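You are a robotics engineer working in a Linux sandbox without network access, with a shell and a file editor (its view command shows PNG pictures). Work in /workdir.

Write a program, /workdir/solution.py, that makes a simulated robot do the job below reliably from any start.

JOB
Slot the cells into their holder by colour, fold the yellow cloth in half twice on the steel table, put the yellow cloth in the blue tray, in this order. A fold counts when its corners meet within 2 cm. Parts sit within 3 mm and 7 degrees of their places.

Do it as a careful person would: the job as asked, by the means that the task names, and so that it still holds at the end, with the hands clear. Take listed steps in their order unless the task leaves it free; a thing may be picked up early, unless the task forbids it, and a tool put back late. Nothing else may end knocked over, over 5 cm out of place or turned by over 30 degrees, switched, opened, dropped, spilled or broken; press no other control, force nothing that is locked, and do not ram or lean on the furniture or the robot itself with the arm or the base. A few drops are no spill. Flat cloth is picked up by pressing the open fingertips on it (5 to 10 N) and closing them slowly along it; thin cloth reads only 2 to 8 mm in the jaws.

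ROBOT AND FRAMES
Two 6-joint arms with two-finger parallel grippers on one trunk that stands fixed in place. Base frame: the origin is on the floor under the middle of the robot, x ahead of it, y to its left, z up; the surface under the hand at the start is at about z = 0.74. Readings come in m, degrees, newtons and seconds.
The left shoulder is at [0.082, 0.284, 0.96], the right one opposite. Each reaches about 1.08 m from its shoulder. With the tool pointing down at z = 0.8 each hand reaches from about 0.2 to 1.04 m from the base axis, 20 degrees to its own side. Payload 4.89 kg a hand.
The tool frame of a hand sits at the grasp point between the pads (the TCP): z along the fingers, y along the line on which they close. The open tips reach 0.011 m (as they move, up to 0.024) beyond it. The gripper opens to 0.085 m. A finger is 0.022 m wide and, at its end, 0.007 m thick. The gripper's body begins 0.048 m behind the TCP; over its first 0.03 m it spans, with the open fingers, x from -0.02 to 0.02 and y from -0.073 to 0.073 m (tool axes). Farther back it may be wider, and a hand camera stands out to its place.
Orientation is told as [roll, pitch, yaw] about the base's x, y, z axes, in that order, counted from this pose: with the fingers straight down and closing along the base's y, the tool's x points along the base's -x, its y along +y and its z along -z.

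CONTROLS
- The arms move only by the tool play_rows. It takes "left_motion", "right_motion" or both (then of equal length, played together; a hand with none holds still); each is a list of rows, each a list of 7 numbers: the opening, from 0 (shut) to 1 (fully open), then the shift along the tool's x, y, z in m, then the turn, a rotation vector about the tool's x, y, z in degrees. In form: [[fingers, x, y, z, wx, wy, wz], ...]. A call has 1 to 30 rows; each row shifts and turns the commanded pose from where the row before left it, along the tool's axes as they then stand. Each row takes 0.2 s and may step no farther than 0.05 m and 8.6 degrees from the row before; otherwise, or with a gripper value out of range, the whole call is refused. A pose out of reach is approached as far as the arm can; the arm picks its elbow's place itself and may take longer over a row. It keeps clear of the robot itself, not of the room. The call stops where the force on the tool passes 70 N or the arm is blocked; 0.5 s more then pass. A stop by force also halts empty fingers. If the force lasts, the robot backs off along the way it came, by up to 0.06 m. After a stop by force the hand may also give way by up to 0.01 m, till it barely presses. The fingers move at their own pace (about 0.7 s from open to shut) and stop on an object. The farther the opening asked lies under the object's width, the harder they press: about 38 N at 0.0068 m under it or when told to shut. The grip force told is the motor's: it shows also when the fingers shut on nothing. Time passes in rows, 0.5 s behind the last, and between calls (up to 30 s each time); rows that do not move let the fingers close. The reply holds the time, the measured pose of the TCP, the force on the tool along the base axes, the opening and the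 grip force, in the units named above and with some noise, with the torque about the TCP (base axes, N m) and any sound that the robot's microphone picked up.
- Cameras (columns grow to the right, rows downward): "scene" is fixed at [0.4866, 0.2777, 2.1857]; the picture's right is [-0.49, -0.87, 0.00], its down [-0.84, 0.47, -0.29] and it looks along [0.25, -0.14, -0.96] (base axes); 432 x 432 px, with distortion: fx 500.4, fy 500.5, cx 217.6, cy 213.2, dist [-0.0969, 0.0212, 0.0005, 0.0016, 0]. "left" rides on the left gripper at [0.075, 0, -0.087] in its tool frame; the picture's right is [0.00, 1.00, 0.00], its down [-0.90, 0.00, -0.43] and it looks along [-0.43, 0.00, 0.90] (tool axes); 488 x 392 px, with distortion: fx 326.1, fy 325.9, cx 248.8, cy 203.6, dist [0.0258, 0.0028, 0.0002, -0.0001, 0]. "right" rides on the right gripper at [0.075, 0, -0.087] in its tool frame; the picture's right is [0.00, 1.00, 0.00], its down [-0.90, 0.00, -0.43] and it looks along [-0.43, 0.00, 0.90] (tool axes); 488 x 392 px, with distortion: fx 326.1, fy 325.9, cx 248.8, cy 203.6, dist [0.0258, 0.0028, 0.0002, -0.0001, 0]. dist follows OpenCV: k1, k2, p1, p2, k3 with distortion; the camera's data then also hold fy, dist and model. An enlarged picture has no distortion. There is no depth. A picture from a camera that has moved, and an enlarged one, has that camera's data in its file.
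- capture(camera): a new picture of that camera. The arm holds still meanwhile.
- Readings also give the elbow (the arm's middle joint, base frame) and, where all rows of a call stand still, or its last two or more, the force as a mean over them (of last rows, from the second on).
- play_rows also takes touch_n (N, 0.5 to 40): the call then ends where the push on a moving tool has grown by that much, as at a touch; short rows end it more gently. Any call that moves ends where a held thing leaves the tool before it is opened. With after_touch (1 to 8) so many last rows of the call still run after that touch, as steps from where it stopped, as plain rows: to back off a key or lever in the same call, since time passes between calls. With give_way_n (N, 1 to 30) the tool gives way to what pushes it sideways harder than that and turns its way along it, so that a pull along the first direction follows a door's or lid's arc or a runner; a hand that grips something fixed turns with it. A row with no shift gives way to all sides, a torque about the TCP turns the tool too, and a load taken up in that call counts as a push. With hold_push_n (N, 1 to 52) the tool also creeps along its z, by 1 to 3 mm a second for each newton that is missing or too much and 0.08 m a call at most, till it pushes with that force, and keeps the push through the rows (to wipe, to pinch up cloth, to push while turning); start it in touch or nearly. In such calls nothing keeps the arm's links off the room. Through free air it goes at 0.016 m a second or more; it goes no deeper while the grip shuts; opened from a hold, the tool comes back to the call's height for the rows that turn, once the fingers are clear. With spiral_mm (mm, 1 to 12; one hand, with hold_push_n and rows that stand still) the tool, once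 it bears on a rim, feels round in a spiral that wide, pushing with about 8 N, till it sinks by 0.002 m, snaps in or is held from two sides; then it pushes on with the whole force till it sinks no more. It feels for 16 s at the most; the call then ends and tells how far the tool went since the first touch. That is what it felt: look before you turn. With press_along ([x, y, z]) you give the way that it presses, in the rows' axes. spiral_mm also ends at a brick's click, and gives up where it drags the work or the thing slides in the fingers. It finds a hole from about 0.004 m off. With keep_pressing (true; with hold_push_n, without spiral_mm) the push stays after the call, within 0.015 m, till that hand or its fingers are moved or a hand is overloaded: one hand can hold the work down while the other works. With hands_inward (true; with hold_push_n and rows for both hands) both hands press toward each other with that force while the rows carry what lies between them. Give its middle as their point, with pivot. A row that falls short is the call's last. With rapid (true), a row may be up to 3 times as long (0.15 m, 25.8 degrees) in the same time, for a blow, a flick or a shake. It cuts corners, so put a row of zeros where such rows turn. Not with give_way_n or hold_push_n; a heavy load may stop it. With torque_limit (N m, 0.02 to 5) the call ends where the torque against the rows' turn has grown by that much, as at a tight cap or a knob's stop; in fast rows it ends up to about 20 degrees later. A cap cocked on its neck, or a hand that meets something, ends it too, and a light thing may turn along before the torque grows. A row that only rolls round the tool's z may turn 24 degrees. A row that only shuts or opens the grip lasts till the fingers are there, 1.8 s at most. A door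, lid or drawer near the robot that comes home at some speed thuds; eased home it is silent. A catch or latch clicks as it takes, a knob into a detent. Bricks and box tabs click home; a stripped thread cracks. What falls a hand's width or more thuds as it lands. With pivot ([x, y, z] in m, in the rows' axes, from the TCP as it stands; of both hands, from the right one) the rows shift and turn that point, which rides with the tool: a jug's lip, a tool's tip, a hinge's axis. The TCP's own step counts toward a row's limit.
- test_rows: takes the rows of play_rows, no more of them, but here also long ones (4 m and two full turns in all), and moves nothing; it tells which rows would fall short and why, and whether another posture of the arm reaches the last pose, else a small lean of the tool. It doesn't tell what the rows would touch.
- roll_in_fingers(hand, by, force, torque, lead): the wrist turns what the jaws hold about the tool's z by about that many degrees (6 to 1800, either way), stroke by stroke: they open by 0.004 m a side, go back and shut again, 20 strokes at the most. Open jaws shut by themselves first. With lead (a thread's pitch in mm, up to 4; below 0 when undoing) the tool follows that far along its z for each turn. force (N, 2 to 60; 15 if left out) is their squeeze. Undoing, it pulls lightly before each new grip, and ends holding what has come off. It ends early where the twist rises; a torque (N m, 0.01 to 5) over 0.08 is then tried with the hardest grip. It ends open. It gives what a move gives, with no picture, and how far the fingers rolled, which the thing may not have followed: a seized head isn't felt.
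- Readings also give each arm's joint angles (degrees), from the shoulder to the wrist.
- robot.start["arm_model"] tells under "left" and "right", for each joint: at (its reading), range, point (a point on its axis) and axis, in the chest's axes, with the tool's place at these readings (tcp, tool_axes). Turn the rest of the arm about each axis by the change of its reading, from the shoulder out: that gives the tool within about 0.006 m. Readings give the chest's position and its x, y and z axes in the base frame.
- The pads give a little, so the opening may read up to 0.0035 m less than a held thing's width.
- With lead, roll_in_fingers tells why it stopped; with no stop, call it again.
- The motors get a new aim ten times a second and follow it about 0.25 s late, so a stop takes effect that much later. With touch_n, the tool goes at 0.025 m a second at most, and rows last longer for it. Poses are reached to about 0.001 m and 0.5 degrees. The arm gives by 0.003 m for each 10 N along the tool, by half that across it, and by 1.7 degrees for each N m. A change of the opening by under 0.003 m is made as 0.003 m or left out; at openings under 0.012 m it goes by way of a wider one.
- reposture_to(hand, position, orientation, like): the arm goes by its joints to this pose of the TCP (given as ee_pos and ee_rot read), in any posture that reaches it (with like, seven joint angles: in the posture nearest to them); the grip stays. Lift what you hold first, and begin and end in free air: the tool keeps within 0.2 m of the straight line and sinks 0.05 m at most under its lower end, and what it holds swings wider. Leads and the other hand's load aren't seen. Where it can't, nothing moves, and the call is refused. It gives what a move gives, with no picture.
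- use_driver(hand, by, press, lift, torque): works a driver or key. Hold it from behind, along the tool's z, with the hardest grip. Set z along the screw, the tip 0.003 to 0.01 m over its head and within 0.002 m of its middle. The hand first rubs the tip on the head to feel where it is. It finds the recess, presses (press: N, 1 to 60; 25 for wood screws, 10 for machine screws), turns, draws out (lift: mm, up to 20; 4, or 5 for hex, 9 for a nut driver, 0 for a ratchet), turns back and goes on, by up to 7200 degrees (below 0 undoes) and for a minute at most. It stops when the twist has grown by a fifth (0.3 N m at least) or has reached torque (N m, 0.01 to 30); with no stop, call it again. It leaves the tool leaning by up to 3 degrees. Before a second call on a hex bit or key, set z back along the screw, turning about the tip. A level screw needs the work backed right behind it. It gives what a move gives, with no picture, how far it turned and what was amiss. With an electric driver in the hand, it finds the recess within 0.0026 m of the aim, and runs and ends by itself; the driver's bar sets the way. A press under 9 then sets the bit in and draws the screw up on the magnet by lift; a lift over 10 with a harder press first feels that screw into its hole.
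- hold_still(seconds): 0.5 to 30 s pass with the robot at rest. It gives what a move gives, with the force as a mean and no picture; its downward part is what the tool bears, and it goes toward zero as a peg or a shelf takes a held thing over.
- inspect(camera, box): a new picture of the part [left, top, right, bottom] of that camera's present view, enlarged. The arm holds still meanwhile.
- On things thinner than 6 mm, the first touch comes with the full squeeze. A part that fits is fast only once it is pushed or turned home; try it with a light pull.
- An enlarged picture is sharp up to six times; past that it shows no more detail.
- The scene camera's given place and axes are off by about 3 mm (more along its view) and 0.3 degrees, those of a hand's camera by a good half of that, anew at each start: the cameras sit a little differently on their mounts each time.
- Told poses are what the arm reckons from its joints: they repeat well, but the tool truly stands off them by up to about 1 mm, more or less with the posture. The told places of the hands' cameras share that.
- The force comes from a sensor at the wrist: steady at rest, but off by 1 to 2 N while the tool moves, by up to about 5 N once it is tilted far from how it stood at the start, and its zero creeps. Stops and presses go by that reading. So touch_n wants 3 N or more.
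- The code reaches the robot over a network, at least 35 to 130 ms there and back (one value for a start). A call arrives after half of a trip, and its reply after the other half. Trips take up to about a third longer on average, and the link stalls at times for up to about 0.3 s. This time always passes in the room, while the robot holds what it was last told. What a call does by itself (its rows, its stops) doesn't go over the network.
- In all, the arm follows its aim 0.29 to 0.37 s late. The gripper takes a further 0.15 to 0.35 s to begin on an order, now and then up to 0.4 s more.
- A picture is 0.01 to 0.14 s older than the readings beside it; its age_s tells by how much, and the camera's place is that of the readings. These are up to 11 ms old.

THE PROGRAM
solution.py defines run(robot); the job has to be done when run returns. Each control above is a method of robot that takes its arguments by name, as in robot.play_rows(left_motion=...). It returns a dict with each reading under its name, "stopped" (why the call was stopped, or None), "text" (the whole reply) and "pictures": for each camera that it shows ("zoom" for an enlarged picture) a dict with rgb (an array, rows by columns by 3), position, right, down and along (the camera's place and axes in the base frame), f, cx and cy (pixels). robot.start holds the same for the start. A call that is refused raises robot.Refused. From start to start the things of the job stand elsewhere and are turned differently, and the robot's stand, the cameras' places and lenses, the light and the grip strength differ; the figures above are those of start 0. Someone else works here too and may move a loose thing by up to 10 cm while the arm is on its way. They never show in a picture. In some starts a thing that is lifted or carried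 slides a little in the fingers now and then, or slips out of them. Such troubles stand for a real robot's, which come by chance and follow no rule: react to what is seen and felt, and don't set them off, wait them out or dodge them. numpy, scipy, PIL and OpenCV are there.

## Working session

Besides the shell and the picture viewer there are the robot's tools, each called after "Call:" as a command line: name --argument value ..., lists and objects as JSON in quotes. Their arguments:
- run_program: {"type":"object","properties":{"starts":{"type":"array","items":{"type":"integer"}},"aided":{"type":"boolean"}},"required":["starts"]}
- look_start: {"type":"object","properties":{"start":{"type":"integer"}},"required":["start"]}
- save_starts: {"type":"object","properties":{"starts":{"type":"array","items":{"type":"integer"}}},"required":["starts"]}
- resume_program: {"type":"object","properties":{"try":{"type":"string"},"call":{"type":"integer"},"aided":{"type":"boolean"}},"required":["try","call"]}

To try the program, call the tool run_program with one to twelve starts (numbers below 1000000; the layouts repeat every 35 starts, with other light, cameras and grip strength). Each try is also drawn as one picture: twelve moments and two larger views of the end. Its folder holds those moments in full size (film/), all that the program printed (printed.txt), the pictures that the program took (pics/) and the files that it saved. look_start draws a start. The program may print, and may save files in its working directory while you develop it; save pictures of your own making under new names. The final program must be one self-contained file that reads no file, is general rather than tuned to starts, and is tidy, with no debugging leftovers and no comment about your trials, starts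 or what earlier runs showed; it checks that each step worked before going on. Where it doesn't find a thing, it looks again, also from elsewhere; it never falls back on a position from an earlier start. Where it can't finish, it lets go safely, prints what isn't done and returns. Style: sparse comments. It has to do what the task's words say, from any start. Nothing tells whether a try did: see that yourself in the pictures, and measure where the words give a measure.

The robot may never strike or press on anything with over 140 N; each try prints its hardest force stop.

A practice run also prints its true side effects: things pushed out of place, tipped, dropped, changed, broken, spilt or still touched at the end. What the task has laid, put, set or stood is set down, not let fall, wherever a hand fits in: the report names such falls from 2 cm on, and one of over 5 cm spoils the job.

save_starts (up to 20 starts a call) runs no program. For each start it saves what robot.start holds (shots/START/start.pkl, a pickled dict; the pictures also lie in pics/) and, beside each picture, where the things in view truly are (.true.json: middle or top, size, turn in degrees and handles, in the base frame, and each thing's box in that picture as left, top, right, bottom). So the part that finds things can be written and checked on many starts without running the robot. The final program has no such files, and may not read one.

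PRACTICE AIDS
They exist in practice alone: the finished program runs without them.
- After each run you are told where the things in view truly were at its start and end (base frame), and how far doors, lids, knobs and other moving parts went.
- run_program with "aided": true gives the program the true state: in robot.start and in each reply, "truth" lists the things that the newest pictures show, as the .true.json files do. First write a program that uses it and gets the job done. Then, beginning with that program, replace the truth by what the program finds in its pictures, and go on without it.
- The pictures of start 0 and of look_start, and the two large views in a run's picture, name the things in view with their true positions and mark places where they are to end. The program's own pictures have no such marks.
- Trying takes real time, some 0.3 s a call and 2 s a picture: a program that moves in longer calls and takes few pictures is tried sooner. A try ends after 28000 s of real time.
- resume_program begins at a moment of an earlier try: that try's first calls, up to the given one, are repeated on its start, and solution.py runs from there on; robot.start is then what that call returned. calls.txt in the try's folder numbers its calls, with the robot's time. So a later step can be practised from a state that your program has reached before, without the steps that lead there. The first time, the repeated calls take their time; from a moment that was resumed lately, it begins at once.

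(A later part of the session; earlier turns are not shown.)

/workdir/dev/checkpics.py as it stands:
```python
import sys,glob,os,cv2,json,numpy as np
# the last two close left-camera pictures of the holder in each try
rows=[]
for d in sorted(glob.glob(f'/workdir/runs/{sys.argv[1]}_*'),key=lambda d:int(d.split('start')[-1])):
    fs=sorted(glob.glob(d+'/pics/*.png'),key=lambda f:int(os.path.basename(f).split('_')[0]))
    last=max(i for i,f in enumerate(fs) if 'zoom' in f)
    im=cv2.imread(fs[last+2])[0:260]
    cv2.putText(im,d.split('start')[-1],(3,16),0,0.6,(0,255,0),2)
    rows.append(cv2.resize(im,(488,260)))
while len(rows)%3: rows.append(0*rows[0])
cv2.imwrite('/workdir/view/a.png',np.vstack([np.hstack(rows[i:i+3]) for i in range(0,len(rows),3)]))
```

Call:
run_program --starts '[951475,408767,310805,978362,370239,674849,307736,672545,793228,37791,67544,233063]'

```text
start 951475: the program ran to its end; ended at 513 s after 280 calls; force stops 0; side effects: none; picture: runs/058_start951475/film.png
truly, at the start (base frame, m): red reference cell middle [0.802, 0.235, 0.764], turned -163.0 degrees; orange reference cell middle [0.748, 0.224, 0.764], turned 37.0 degrees; yellow reference cell middle [0.778, 0.057, 0.764], turned -71.0 degrees; green reference cell middle [0.727, 0.258, 0.764], turned -171.0 degrees; blue reference cell middle [0.774, 0.095, 0.764], turned -50.0 degrees; purple reference cell middle [0.703, 0.19, 0.764], turned 18.0 degrees; pink reference cell middle [0.853, 0.267, 0.764], turned 5.0 degrees; white reference cell middle [0.746, 0.31, 0.764], turned 124.0 degrees; grey reference cell middle [0.825, 0.008, 0.764], turned 49.0 degrees; black reference cell middle [0.857, 0.348, 0.764], turned -110.0 degrees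; yellow cloth middle [0.892, -0.103, 0.759], its own corners [[0.913, -0.075, 0.741], [0.95, -0.172, 0.741], [0.867, -0.206, 0.741], [0.787, 0.015, 0.741]], 31% lying open; steel table top [1.074, -0.06, 0.74], turned -90.0 degrees; cel tray top [0.89, -0.4, 0.744], turned -90.0 degrees; wooden cell holder middle [0.96, 0.25, 0.753], turned -90.0 degrees
truly, at the end (base frame, m): red reference cell middle [0.985, 0.331, 0.772], turned -90.0 degrees; orange reference cell middle [0.985, 0.291, 0.772], turned -90.0 degrees; yellow reference cell middle [0.985, 0.25, 0.772], turned -90.0 degrees; green reference cell middle [0.985, 0.211, 0.772], turned -90.0 degrees; blue reference cell middle [0.986, 0.171, 0.772], turned -90.0 degrees; purple reference cell middle [0.944, 0.331, 0.772], turned -90.0 degrees; pink reference cell middle [0.944, 0.291, 0.772], turned -90.0 degrees; white reference cell middle [0.944, 0.251, 0.772], turned -90.0 degrees; grey reference cell middle [0.943, 0.211, 0.772], turned -90.0 degrees; black reference cell middle [0.943, 0.171, 0.772], turned -90.0 degrees; yellow cloth middle [0.886, -0.396, 0.748], its own corners [[0.809, -0.321, 0.75], [0.813, -0.324, 0.745], [0.811, -0.319, 0.747], [0.815, -0.319, 0.749]], 26% lying open; steel table top [1.074, -0.06, 0.74], turned -90.0 degrees; cel tray top [0.89, -0.4, 0.744], turned -90.0 degrees
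Done.

start 408767: the program ran to its end; ended at 510 s after 285 calls; force stops 0; side effects: none; picture: runs/058_start408767/film.png
truly, at the start (base frame, m): red reference cell middle [0.923, 0.462, 0.764], turned 29.0 degrees; orange reference cell middle [0.85, 0.217, 0.764], turned -140.0 degrees; yellow reference cell middle [0.971, 0.04, 0.764], turned 144.0 degrees; green reference cell middle [0.814, 0.387, 0.764], turned 35.0 degrees; blue reference cell middle [0.784, 0.265, 0.764], turned -132.0 degrees; purple reference cell middle [0.748, 0.293, 0.764], turned -114.0 degrees; pink reference cell middle [0.876, 0.134, 0.764], turned -148.0 degrees; white reference cell middle [0.74, 0.413, 0.764], turned -141.0 degrees; grey reference cell middle [0.732, 0.183, 0.764], turned 112.0 degrees; black reference cell middle [0.841, 0.287, 0.764], turned 76.0 degrees; yellow cloth middle [0.876, -0.056, 0.759], its own corners [[0.884, -0.018, 0.741], [0.955, -0.097, 0.741], [0.902, -0.155, 0.741], [0.741, 0.022, 0.741]], 32% lying open; steel table top [1.074, -0.01, 0.74], turned -90.0 degrees; cel tray top [0.89, -0.35, 0.744], turned -90.0 degrees; wooden cell holder middle [0.96, 0.3, 0.753], turned -90.0 degrees
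truly, at the end (base frame, m): red reference cell middle [0.986, 0.38, 0.772], turned -90.0 degrees; orange reference cell middle [0.986, 0.339, 0.772], turned -90.0 degrees; yellow reference cell middle [0.985, 0.3, 0.772], turned -90.0 degrees; green reference cell middle [0.985, 0.26, 0.772], turned -90.0 degrees; purple reference cell middle [0.944, 0.38, 0.772], turned -90.0 degrees; pink reference cell middle [0.944, 0.34, 0.772], turned -90.0 degrees; white reference cell middle [0.944, 0.3, 0.772], turned -90.0 degrees; grey reference cell middle [0.944, 0.26, 0.772], turned -90.0 degrees; black reference cell middle [0.943, 0.22, 0.772], turned -90.0 degrees; yellow cloth middle [0.891, -0.349, 0.748], its own corners [[0.813, -0.274, 0.753], [0.818, -0.277, 0.745], [0.819, -0.274, 0.746], [0.818, -0.273, 0.749]], 26% lying open; steel table top [1.074, -0.01, 0.74], turned -90.0 degrees; cel tray top [0.89, -0.35, 0.744], turned -90.0 degrees
Done.

start 310805: the program ran to its end; ended at 487 s after 271 calls; force stops 0; side effects: none; picture: runs/058_start310805/film.png
truly, at the start (base frame, m): red reference cell middle [0.876, 0.449, 0.764], turned -103.0 degrees; orange reference cell middle [0.687, 0.391, 0.764], turned 6.0 degrees; yellow reference cell middle [0.697, 0.09, 0.764], turned 1.0 degrees; green reference cell middle [0.744, 0.478, 0.764], turned -52.0 degrees; blue reference cell middle [0.718, 0.217, 0.764], turned 94.0 degrees; purple reference cell middle [0.66, 0.316, 0.764], turned -179.0 degrees; pink reference cell middle [0.846, 0.11, 0.764], turned -89.0 degrees; white reference cell middle [0.629, 0.34, 0.764], turned 48.0 degrees; grey reference cell middle [0.734, 0.295, 0.764], turned -173.0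 degrees; black reference cell middle [0.659, 0.221, 0.764], turned -171.0 degrees; yellow cloth middle [0.826, -0.021, 0.757], its own corners [[0.829, 0.019, 0.741], [0.904, -0.037, 0.741], [0.862, -0.117, 0.742], [0.68, 0.042, 0.741]], 32% lying open; steel table top [0.974, -0.01, 0.74], turned -90.0 degrees; cel tray top [0.79, -0.35, 0.744], turned -90.0 degrees; wooden cell holder middle [0.86, 0.3, 0.753], turned -90.0 degrees; blue tray middle [0.79, -0.35, 0.751], turned -90.0 degrees
truly, at the end (base frame, m): red reference cell middle [0.88, 0.379, 0.772], turned -90.0 degrees; orange reference cell middle [0.88, 0.338, 0.772], turned -91.0 degrees; yellow reference cell middle [0.88, 0.298, 0.772], turned -90.0 degrees; green reference cell middle [0.88, 0.259, 0.772], turned -90.0 degrees; blue reference cell middle [0.88, 0.219, 0.772], turned -90.0 degrees; purple reference cell middle [0.838, 0.379, 0.772], turned -90.0 degrees; pink reference cell middle [0.838, 0.338, 0.772], turned -91.0 degrees; white reference cell middle [0.838, 0.299, 0.772], turned -90.0 degrees; grey reference cell middle [0.838, 0.258, 0.772], turned -90.0 degrees; black reference cell middle [0.838, 0.219, 0.772], turned -90.0 degrees; yellow cloth middle [0.787, -0.353, 0.748], its own corners [[0.714, -0.276, 0.754], [0.713, -0.28, 0.745], [0.714, -0.277, 0.746], [0.718, -0.274, 0.75]], 26% lying open; steel table top [0.974, -0.01, 0.74], turned -90.0 degrees; cel tray top [0.79, -0.35, 0.744], turned -90.0 degrees; blue tray middle [0.79, -0.35, 0.751], turned -90.0 degrees
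Done.

start 978362: the program ran to its end; ended at 531 s after 295 calls; force stops 0; side effects: none; picture: runs/058_start978362/film.png
truly, at the start (base frame, m): red reference cell middle [0.816, 0.468, 0.764], turned -129.0 degrees; orange reference cell middle [0.773, 0.186, 0.764], turned -154.0 degrees; yellow reference cell middle [0.819, 0.131, 0.764], turned -16.0 degrees; green reference cell middle [0.737, 0.535, 0.764], turned 90.0 degrees; blue reference cell middle [0.754, 0.346, 0.764], turned 176.0 degrees; purple reference cell middle [0.909, 0.455, 0.764], turned 20.0 degrees; pink reference cell middle [0.66, 0.153, 0.764], turned -63.0 degrees; white reference cell middle [0.627, 0.394, 0.764], turned -54.0 degrees; grey reference cell middle [0.78, 0.068, 0.764], turned -133.0 degrees; black reference cell middle [0.658, 0.201, 0.764], turned 62.0 degrees; yellow cloth middle [0.786, -0.054, 0.758], its own corners [[0.808, -0.021, 0.741], [0.836, -0.124, 0.741], [0.755, -0.161, 0.741], [0.685, 0.062, 0.741]], 32% lying open; steel table top [0.974, -0.01, 0.74], turned -90.0 degrees; cel tray top [0.79, -0.35, 0.744], turned -90.0 degrees; blue tray middle [0.79, -0.35, 0.751], turned -90.0 degrees; wooden cell holder middle [0.86, 0.3, 0.753], turned -90.0 degrees
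truly, at the end (base frame, m): red reference cell middle [0.875, 0.378, 0.772], turned -91.0 degrees; orange reference cell middle [0.875, 0.338, 0.772], turned -91.0 degrees; green reference cell middle [0.874, 0.259, 0.772], turned -90.0 degrees; blue reference cell middle [0.874, 0.219, 0.772], turned -90.0 degrees; purple reference cell middle [0.833, 0.38, 0.772], turned -90.0 degrees; pink reference cell middle [0.833, 0.339, 0.772], turned -91.0 degrees; grey reference cell middle [0.832, 0.258, 0.772], turned -90.0 degrees; black reference cell middle [0.832, 0.219, 0.772], turned -90.0 degrees; yellow cloth middle [0.791, -0.348, 0.748], its own corners [[0.709, -0.274, 0.751], [0.717, -0.278, 0.745], [0.719, -0.273, 0.746], [0.715, -0.272, 0.749]], 27% lying open; steel table top [0.974, -0.01, 0.74], turned -90.0 degrees; cel tray top [0.79, -0.35, 0.744], turned -90.0 degrees; blue tray middle [0.79, -0.35, 0.751], turned -90.0 degrees
Done.

start 370239: the program ran to its end; ended at 544 s after 301 calls; force stops 0; side effects: none; picture: runs/058_start370239/film.png
truly, at the start (base frame, m): red reference cell middle [0.762, 0.387, 0.764], turned 150.0 degrees; orange reference cell middle [0.721, 0.317, 0.764], turned -127.0 degrees; yellow reference cell middle [0.682, 0.049, 0.764], turned -44.0 degrees; green reference cell middle [0.611, 0.241, 0.764], turned -164.0 degrees; blue reference cell middle [0.653, 0.101, 0.764], turned -112.0 degrees; purple reference cell middle [0.737, 0.151, 0.764], turned 129.0 degrees; pink reference cell middle [0.768, 0.049, 0.764], turned 81.0 degrees; white reference cell middle [0.672, 0.185, 0.764], turned 38.0 degrees; grey reference cell middle [0.635, 0.168, 0.764], turned 136.0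 degrees; black reference cell middle [0.707, 0.237, 0.764], turned -127.0 degrees; yellow cloth middle [0.75, -0.092, 0.758], its own corners [[0.778, -0.056, 0.741], [0.801, -0.164, 0.741], [0.725, -0.211, 0.741], [0.64, 0.015, 0.742]], 31% lying open; steel table top [0.974, -0.11, 0.74], turned -90.0 degrees; cel tray top [0.79, -0.45, 0.744], turned -90.0 degrees; wooden cell holder middle [0.86, 0.2, 0.753], turned -90.0 degrees
truly, at the end (base frame, m): red reference cell middle [0.883, 0.279, 0.772], turned -90.0 degrees; orange reference cell middle [0.884, 0.239, 0.772], turned -90.0 degrees; yellow reference cell middle [0.884, 0.199, 0.772], turned -90.0 degrees; green reference cell middle [0.884, 0.159, 0.772], turned -90.0 degrees; blue reference cell middle [0.884, 0.119, 0.772], turned -90.0 degrees; purple reference cell middle [0.841, 0.279, 0.772], turned -90.0 degrees; pink reference cell middle [0.841, 0.239, 0.772], turned -90.0 degrees; white reference cell middle [0.842, 0.199, 0.772], turned -90.0 degrees; grey reference cell middle [0.842, 0.159, 0.772], turned -90.0 degrees; black reference cell middle [0.842, 0.119, 0.772], turned -90.0 degrees; yellow cloth middle [0.788, -0.449, 0.748], its own corners [[0.711, -0.374, 0.753], [0.711, -0.379, 0.745], [0.715, -0.377, 0.746], [0.714, -0.374, 0.751]], 27% lying open; steel table top [0.974, -0.11, 0.74], turned -90.0 degrees; cel tray top [0.79, -0.45, 0.744], turned -90.0 degrees; blue tray middle [0.79, -0.45, 0.751], turned -90.0 degrees
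Done.

start 674849: the program ran to its end; ended at 475 s after 275 calls; force stops 0; side effects: none; picture: runs/058_start674849/film.png
truly, at the start (base frame, m): red reference cell middle [0.682, 0.399, 0.764], turned 30.0 degrees; orange reference cell middle [0.689, 0.352, 0.764], turned -85.0 degrees; yellow reference cell middle [0.857, 0.07, 0.764], turned -57.0 degrees; green reference cell middle [0.649, 0.513, 0.764], turned -16.0 degrees; blue reference cell middle [0.649, 0.248, 0.764], turned 64.0 degrees; purple reference cell middle [0.717, 0.479, 0.764], turned -125.0 degrees; pink reference cell middle [0.666, 0.169, 0.764], turned 21.0 degrees; white reference cell middle [0.708, 0.296, 0.764], turned -8.0 degrees; grey reference cell middle [0.779, 0.2, 0.764], turned 143.0 degrees; black reference cell middle [0.752, 0.25, 0.764], turned -98.0 degrees; yellow cloth middle [0.748, -0.014, 0.756], its own corners [[0.768, 0.025, 0.741], [0.784, -0.084, 0.741], [0.725, -0.116, 0.741], [0.658, 0.11, 0.741]], 31% lying open; steel table top [0.974, 0.04, 0.74], turned -90.0 degrees; cel tray top [0.79, -0.3, 0.744], turned -90.0 degrees; wooden cell holder middle [0.86, 0.35, 0.753], turned -90.0 degrees
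truly, at the end (base frame, m): red reference cell middle [0.886, 0.43, 0.772], turned -90.0 degrees; orange reference cell middle [0.886, 0.39, 0.772], turned -90.0 degrees; yellow reference cell middle [0.885, 0.35, 0.772], turned -90.0 degrees; green reference cell middle [0.885, 0.31, 0.772], turned -90.0 degrees; blue reference cell middle [0.885, 0.269, 0.772], turned -90.0 degrees; purple reference cell middle [0.843, 0.429, 0.772], turned -90.0 degrees; pink reference cell middle [0.843, 0.39, 0.772], turned -90.0 degrees; white reference cell middle [0.844, 0.349, 0.772], turned -90.0 degrees; grey reference cell middle [0.844, 0.31, 0.772], turned -91.0 degrees; black reference cell middle [0.843, 0.269, 0.772], turned -90.0 degrees; yellow cloth middle [0.785, -0.301, 0.748], its own corners [[0.709, -0.225, 0.752], [0.712, -0.229, 0.745], [0.714, -0.223, 0.746], [0.715, -0.223, 0.751]], 27% lying open; steel table top [0.974, 0.04, 0.74], turned -90.0 degrees; cel tray top [0.79, -0.3, 0.744], turned -90.0 degrees
Done.

start 307736: the program ran to its end; ended at 509 s after 273 calls; force stops 0; side effects: none; picture: runs/058_start307736/film.png
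truly, at the start (base frame, m): red reference cell middle [0.812, 0.563, 0.764], turned -3.0 degrees; orange reference cell middle [0.764, 0.471, 0.764], turned -123.0 degrees; yellow reference cell middle [0.788, 0.297, 0.764], turned 160.0 degrees; green reference cell middle [0.688, 0.488, 0.764], turned -166.0 degrees; blue reference cell middle [0.667, 0.241, 0.764], turned 60.0 degrees; purple reference cell middle [0.612, 0.296, 0.764], turned -166.0 degrees; pink reference cell middle [0.721, 0.356, 0.764], turned -171.0 degrees; white reference cell middle [0.644, 0.366, 0.764], turned -61.0 degrees; grey reference cell middle [0.706, 0.137, 0.764], turned -145.0 degrees; black reference cell middle [0.735, 0.257, 0.764], turned -75.0 degrees; yellow cloth middle [0.78, -0.036, 0.758], its own corners [[0.8, 0.0, 0.741], [0.832, -0.101, 0.741], [0.767, -0.138, 0.741], [0.689, 0.083, 0.741]], 31% lying open; steel table top [0.974, 0.04, 0.74], turned -90.0 degrees; cel tray top [0.79, -0.3, 0.744], turned -90.0 degrees; blue tray middle [0.79, -0.3, 0.751], turned -90.0 degrees; wooden cell holder middle [0.86, 0.35, 0.753], turned -90.0 degrees
truly, at the end (base frame, m): red reference cell middle [0.878, 0.43, 0.772], turned -91.0 degrees; orange reference cell middle [0.877, 0.39, 0.772], turned -91.0 degrees; yellow reference cell middle [0.877, 0.35, 0.772], turned -90.0 degrees; green reference cell middle [0.877, 0.309, 0.772], turned -90.0 degrees; blue reference cell middle [0.876, 0.27, 0.772], turned -90.0 degrees; purple reference cell middle [0.836, 0.43, 0.772], turned -90.0 degrees; pink reference cell middle [0.835, 0.391, 0.772], turned -91.0 degrees; white reference cell middle [0.835, 0.35, 0.772], turned -90.0 degrees; grey reference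 cell middle [0.835, 0.31, 0.772], turned -90.0 degrees; black reference cell middle [0.835, 0.27, 0.772], turned -90.0 degrees; yellow cloth middle [0.791, -0.3, 0.748], its own corners [[0.714, -0.224, 0.753], [0.719, -0.228, 0.745], [0.721, -0.222, 0.746], [0.718, -0.222, 0.749]], 27% lying open; steel table top [0.974, 0.04, 0.74], turned -90.0 degrees; cel tray top [0.79, -0.3, 0.744], turned -90.0 degrees
Done.

start 672545: the program ran to its end; ended at 522 s after 284 calls; force stops 0; side effects: none; picture: runs/058_start672545/film.png
truly, at the start (base frame, m): red reference cell middle [0.906, 0.598, 0.764], turned -95.0 degrees; orange reference cell middle [0.82, 0.439, 0.764], turned 17.0 degrees; yellow reference cell middle [0.765, 0.108, 0.764], turned -65.0 degrees; green reference cell middle [0.736, 0.546, 0.764], turned 54.0 degrees; blue reference cell middle [0.735, 0.208, 0.764], turned 107.0 degrees; purple reference cell middle [0.708, 0.307, 0.764], turned -46.0 degrees; pink reference cell middle [0.883, 0.187, 0.764], turned 88.0 degrees; white reference cell middle [0.779, 0.41, 0.764], turned -95.0 degrees; grey reference cell middle [0.662, 0.331, 0.764], turned -66.0 degrees; black reference cell middle [0.828, 0.391, 0.764], turned 167.0 degrees; yellow cloth middle [0.805, 0.042, 0.759], its own corners [[0.8, 0.086, 0.741], [0.887, 0.04, 0.741], [0.851, -0.053, 0.741], [0.654, 0.083, 0.741]], 32% lying open; steel table top [1.024, 0.04, 0.74], turned -90.0 degrees; cel tray top [0.84, -0.3, 0.744], turned -90.0 degrees; blue tray middle [0.84, -0.3, 0.751], turned -90.0 degrees; wooden cell holder middle [0.91, 0.35, 0.753], turned -90.0 degrees
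truly, at the end (base frame, m): red reference cell middle [0.932, 0.431, 0.772], turned -90.0 degrees; orange reference cell middle [0.932, 0.391, 0.772], turned -90.0 degrees; yellow reference cell middle [0.933, 0.351, 0.772], turned -90.0 degrees; green reference cell middle [0.933, 0.311, 0.772], turned -90.0 degrees; blue reference cell middle [0.933, 0.271, 0.772], turned -89.0 degrees; pink reference cell middle [0.891, 0.39, 0.772], turned -90.0 degrees; white reference cell middle [0.891, 0.35, 0.772], turned -90.0 degrees; grey reference cell middle [0.891, 0.311, 0.772], turned -89.0 degrees; black reference cell middle [0.891, 0.271, 0.772], turned -90.0 degrees; yellow cloth middle [0.835, -0.302, 0.748], its own corners [[0.758, -0.226, 0.75], [0.76, -0.23, 0.745], [0.763, -0.227, 0.746], [0.763, -0.224, 0.75]], 26% lying open; steel table top [1.024, 0.04, 0.74], turned -90.0 degrees; cel tray top [0.84, -0.3, 0.744], turned -90.0 degrees
Done.

start 793228: the program ran to its end; ended at 474 s after 273 calls; force stops 0; side effects: none; picture: runs/058_start793228/film.png
truly, at the start (base frame, m): red reference cell middle [0.802, 0.317, 0.764], turned -122.0 degrees; orange reference cell middle [0.766, 0.289, 0.764], turned 10.0 degrees; yellow reference cell middle [0.821, 0.106, 0.764], turned -23.0 degrees; green reference cell middle [0.698, 0.438, 0.764], turned -63.0 degrees; blue reference cell middle [0.668, 0.054, 0.764], turned -94.0 degrees; purple reference cell middle [0.817, 0.258, 0.764], turned 151.0 degrees; pink reference cell middle [0.74, 0.138, 0.764], turned -125.0 degrees; white reference cell middle [0.837, 0.313, 0.764], turned -123.0 degrees; grey reference cell middle [0.81, 0.172, 0.764], turned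 34.0 degrees; black reference cell middle [0.67, 0.127, 0.764], turned -21.0 degrees; yellow cloth middle [0.821, -0.11, 0.758], its own corners [[0.843, -0.086, 0.741], [0.856, -0.18, 0.741], [0.779, -0.202, 0.741], [0.749, 0.02, 0.741]], 28% lying open; steel table top [1.024, -0.06, 0.74], turned -90.0 degrees; cel tray top [0.84, -0.4, 0.744], turned -90.0 degrees; blue tray middle [0.84, -0.4, 0.751], turned -90.0 degrees
truly, at the end (base frame, m): red reference cell middle [0.932, 0.329, 0.772], turned -91.0 degrees; orange reference cell middle [0.932, 0.289, 0.772], turned -91.0 degrees; yellow reference cell middle [0.931, 0.249, 0.772], turned -90.0 degrees; green reference cell middle [0.931, 0.209, 0.772], turned -90.0 degrees; blue reference cell middle [0.931, 0.169, 0.772], turned -90.0 degrees; purple reference cell middle [0.89, 0.329, 0.772], turned -90.0 degrees; pink reference cell middle [0.89, 0.289, 0.772], turned -91.0 degrees; white reference cell middle [0.889, 0.249, 0.772], turned -90.0 degrees; grey reference cell middle [0.889, 0.21, 0.772], turned -91.0 degrees; black reference cell middle [0.889, 0.169, 0.772], turned -90.0 degrees; yellow cloth middle [0.839, -0.402, 0.748], its own corners [[0.762, -0.325, 0.749], [0.766, -0.33, 0.745], [0.767, -0.324, 0.746], [0.767, -0.324, 0.749]], 27% lying open; steel table top [1.024, -0.06, 0.74], turned -90.0 degrees; cel tray top [0.84, -0.4, 0.744], turned -90.0 degrees
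Done.

start 37791: the program ran to its end; ended at 517 s after 292 calls; force stops 0; side effects: none; picture: runs/058_start37791/film.png
truly, at the start (base frame, m): red reference cell middle [0.752, 0.298, 0.764], turned -136.0 degrees; orange reference cell middle [0.745, 0.129, 0.764], turned -144.0 degrees; yellow reference cell middle [0.941, -0.058, 0.764], turned 61.0 degrees; green reference cell middle [0.796, 0.399, 0.764], turned 165.0 degrees; blue reference cell middle [0.735, 0.169, 0.764], turned -109.0 degrees; purple reference cell middle [0.911, 0.372, 0.764], turned -43.0 degrees; pink reference cell middle [0.857, 0.092, 0.764], turned 176.0 degrees; white reference cell middle [0.754, 0.225, 0.764], turned 130.0 degrees; grey reference cell middle [0.796, 0.115, 0.764], turned -8.0 degrees; black reference cell middle [0.88, 0.276, 0.764], turned -67.0 degrees; yellow cloth middle [0.861, -0.142, 0.758], its own corners [[0.888, -0.112, 0.741], [0.899, -0.214, 0.741], [0.809, -0.242, 0.741], [0.793, -0.014, 0.741]], 30% lying open; steel table top [1.074, -0.11, 0.74], turned -90.0 degrees; cel tray top [0.89, -0.45, 0.744], turned -90.0 degrees; wooden cell holder middle [0.96, 0.2, 0.753], turned -90.0 degrees
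truly, at the end (base frame, m): red reference cell middle [0.982, 0.279, 0.772], turned -91.0 degrees; orange reference cell middle [0.982, 0.239, 0.772], turned -91.0 degrees; yellow reference cell middle [0.982, 0.199, 0.772], turned -91.0 degrees; green reference cell middle [0.981, 0.16, 0.772], turned -90.0 degrees; blue reference cell middle [0.981, 0.119, 0.772], turned -90.0 degrees; purple reference cell middle [0.94, 0.28, 0.772], turned -91.0 degrees; pink reference cell middle [0.94, 0.24, 0.772], turned -90.0 degrees; white reference cell middle [0.94, 0.2, 0.772], turned -90.0 degrees; grey reference cell middle [0.939, 0.16, 0.772], turned -90.0 degrees; black reference cell middle [0.939, 0.12, 0.772], turned -90.0 degrees; yellow cloth middle [0.887, -0.45, 0.748], its own corners [[0.808, -0.377, 0.75], [0.81, -0.379, 0.745], [0.811, -0.374, 0.746], [0.818, -0.372, 0.749]], 27% lying open; steel table top [1.074, -0.11, 0.74], turned -90.0 degrees; cel tray top [0.89, -0.45, 0.744], turned -90.0 degrees
Done.

start 67544: the program ran to its end; ended at 510 s after 285 calls; force stops 0; side effects: none; picture: runs/058_start67544/film.png
truly, at the start (base frame, m): red reference cell middle [0.702, 0.327, 0.764], turned -106.0 degrees; orange reference cell middle [0.65, 0.159, 0.764], turned -19.0 degrees; yellow reference cell middle [0.732, 0.071, 0.764], turned 165.0 degrees; green reference cell middle [0.699, 0.477, 0.764], turned 2.0 degrees; blue reference cell middle [0.642, 0.053, 0.764], turned 60.0 degrees; purple reference cell middle [0.736, 0.32, 0.764], turned -68.0 degrees; pink reference cell middle [0.729, 0.215, 0.764], turned 53.0 degrees; white reference cell middle [0.627, 0.276, 0.764], turned -25.0 degrees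; grey reference cell middle [0.758, 0.117, 0.764], turned 12.0 degrees; black reference cell middle [0.803, 0.108, 0.764], turned 142.0 degrees; yellow cloth middle [0.76, -0.108, 0.758], its own corners [[0.779, -0.075, 0.741], [0.779, -0.178, 0.741], [0.739, -0.211, 0.741], [0.662, 0.006, 0.742]], 31% lying open; steel table top [0.974, -0.06, 0.74], turned -90.0 degrees; cel tray top [0.79, -0.4, 0.744], turned -90.0 degrees; blue tray middle [0.79, -0.4, 0.751], turned -90.0 degrees; wooden cell holder middle [0.86, 0.25, 0.753], turned -90.0 degrees
truly, at the end (base frame, m): red reference cell middle [0.881, 0.331, 0.772], turned -90.0 degrees; orange reference cell middle [0.881, 0.291, 0.772], turned -90.0 degrees; yellow reference cell middle [0.881, 0.251, 0.772], turned -90.0 degrees; green reference cell middle [0.881, 0.211, 0.772], turned -90.0 degrees; blue reference cell middle [0.882, 0.17, 0.772], turned -90.0 degrees; purple reference cell middle [0.839, 0.331, 0.772], turned -90.0 degrees; pink reference cell middle [0.839, 0.291, 0.772], turned -90.0 degrees; white reference cell middle [0.839, 0.251, 0.772], turned -90.0 degrees; grey reference cell middle [0.839, 0.211, 0.772], turned -90.0 degrees; black reference cell middle [0.839, 0.17, 0.772], turned -90.0 degrees; yellow cloth middle [0.788, -0.4, 0.748], its own corners [[0.708, -0.326, 0.75], [0.711, -0.331, 0.745], [0.714, -0.325, 0.745], [0.711, -0.324, 0.749]], 27% lying open; steel table top [0.974, -0.06, 0.74], turned -90.0 degrees; cel tray top [0.79, -0.4, 0.744], turned -90.0 degrees; blue tray middle [0.79, -0.4, 0.751], turned -90.0 degrees
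Done.

start 233063: the program ran to its end; ended at 597 s after 307 calls; force stops 0; side effects: none; picture: runs/058_start233063/film.png
truly, at the start (base frame, m): red reference cell middle [0.854, 0.475, 0.764], turned 47.0 degrees; orange reference cell middle [0.758, 0.322, 0.764], turned -107.0 degrees; yellow reference cell middle [0.761, 0.087, 0.764], turned 119.0 degrees; green reference cell middle [0.678, 0.357, 0.764], turned 89.0 degrees; blue reference cell middle [0.713, 0.202, 0.764], turned 142.0 degrees; purple reference cell middle [0.819, 0.336, 0.764], turned 119.0 degrees; pink reference cell middle [0.833, 0.14, 0.764], turned -4.0 degrees; white reference cell middle [0.73, 0.474, 0.764], turned -24.0 degrees; grey reference cell middle [0.746, 0.233, 0.764], turned 56.0 degrees; black reference cell middle [0.784, 0.282, 0.764], turned -113.0 degrees; yellow cloth middle [0.837, -0.062, 0.758], its own corners [[0.832, -0.01, 0.741], [0.919, -0.093, 0.741], [0.858, -0.151, 0.741], [0.681, -0.025, 0.742]], 33% lying open; steel table top [1.024, -0.01, 0.74], turned -90.0 degrees; cel tray top [0.84, -0.35, 0.744], turned -90.0 degrees; blue tray middle [0.84, -0.35, 0.751], turned -90.0 degrees; wooden cell holder middle [0.91, 0.3, 0.753], turned -90.0 degrees
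truly, at the end (base frame, m): red reference cell middle [0.931, 0.381, 0.772], turned -90.0 degrees; orange reference cell middle [0.931, 0.34, 0.772], turned -90.0 degrees; yellow reference cell middle [0.931, 0.3, 0.772], turned -91.0 degrees; green reference cell middle [0.931, 0.26, 0.772], turned -90.0 degrees; blue reference cell middle [0.931, 0.22, 0.772], turned -91.0 degrees; purple reference cell middle [0.889, 0.38, 0.772], turned -91.0 degrees; pink reference cell middle [0.889, 0.341, 0.772], turned -91.0 degrees; white reference cell middle [0.889, 0.301, 0.772], turned -90.0 degrees; grey reference cell middle [0.889, 0.261, 0.772], turned -90.0 degrees; black reference cell middle [0.889, 0.221, 0.772], turned -90.0 degrees; yellow cloth middle [0.837, -0.352, 0.748], its own corners [[0.764, -0.275, 0.748], [0.764, -0.275, 0.746], [0.759, -0.285, 0.745], [0.764, -0.277, 0.751]], 27% lying open; steel table top [1.024, -0.01, 0.74], turned -90.0 degrees; cel tray top [0.84, -0.35, 0.744], turned -90.0 degrees
Done.
```

```bash
cd /workdir && python3 dev/checkpics.py 058; python3 - <<'EOF'
import numpy as np, itertools
C={951475:[[0.809, -0.321, 0.75], [0.813, -0.324, 0.745], [0.811, -0.319, 0.747], [0.815, -0.319, 0.749]],
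408767:[[0.813, -0.274, 0.753], [0.818, -0.277, 0.745], [0.819, -0.274, 0.746], [0.818, -0.273, 0.749]],
310805:[[0.714, -0.276, 0.754], [0.713, -0.28, 0.745], [0.714, -0.277, 0.746], [0.718, -0.274, 0.75]],
978362:[[0.709, -0.274, 0.751], [0.717, -0.278, 0.745], [0.719, -0.273, 0.746], [0.715, -0.272, 0.749]],
370239:[[0.711, -0.374, 0.753], [0.711, -0.379, 0.745], [0.715, -0.377, 0.746], [0.714, -0.374, 0.751]],
674849:[[0.709, -0.225, 0.752], [0.712, -0.229, 0.745], [0.714, -0.223, 0.746], [0.715, -0.223, 0.751]],
307736:[[0.714, -0.224, 0.753], [0.719, -0.228, 0.745], [0.721, -0.222, 0.746], [0.718, -0.222, 0.749]],
672545:[[0.758, -0.226, 0.75], [0.76, -0.23, 0.745], [0.763, -0.227, 0.746], [0.763, -0.224, 0.75]],
793228:[[0.762, -0.325, 0.749], [0.766, -0.33, 0.745], [0.767, -0.324, 0.746], [0.767, -0.324, 0.749]],
37791:[[0.808, -0.377, 0.75], [0.81, -0.379, 0.745], [0.811, -0.374, 0.746], [0.818, -0.372, 0.749]],
67544:[[0.708, -0.326, 0.75], [0.711, -0.331, 0.745], [0.714, -0.325, 0.745], [0.711, -0.324, 0.749]],
233063:[[0.764, -0.275, 0.748], [0.764, -0.275, 0.746], [0.759, -0.285, 0.745], [0.764, -0.277, 0.751]]}
for k,P in C.items():
    P=np.array(P); print(k, round(1000*max(np.linalg.norm(a-b) for a,b in itertools.combinations(P,2)),1))
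EOF
```

```text
951475 7.1
408767 9.9
310805 9.9
978362 11.2
370239 9.4
674849 9.0
307736 10.2
672545 8.4
793228 7.5
37791 11.4
67544 8.1
233063 11.6
```

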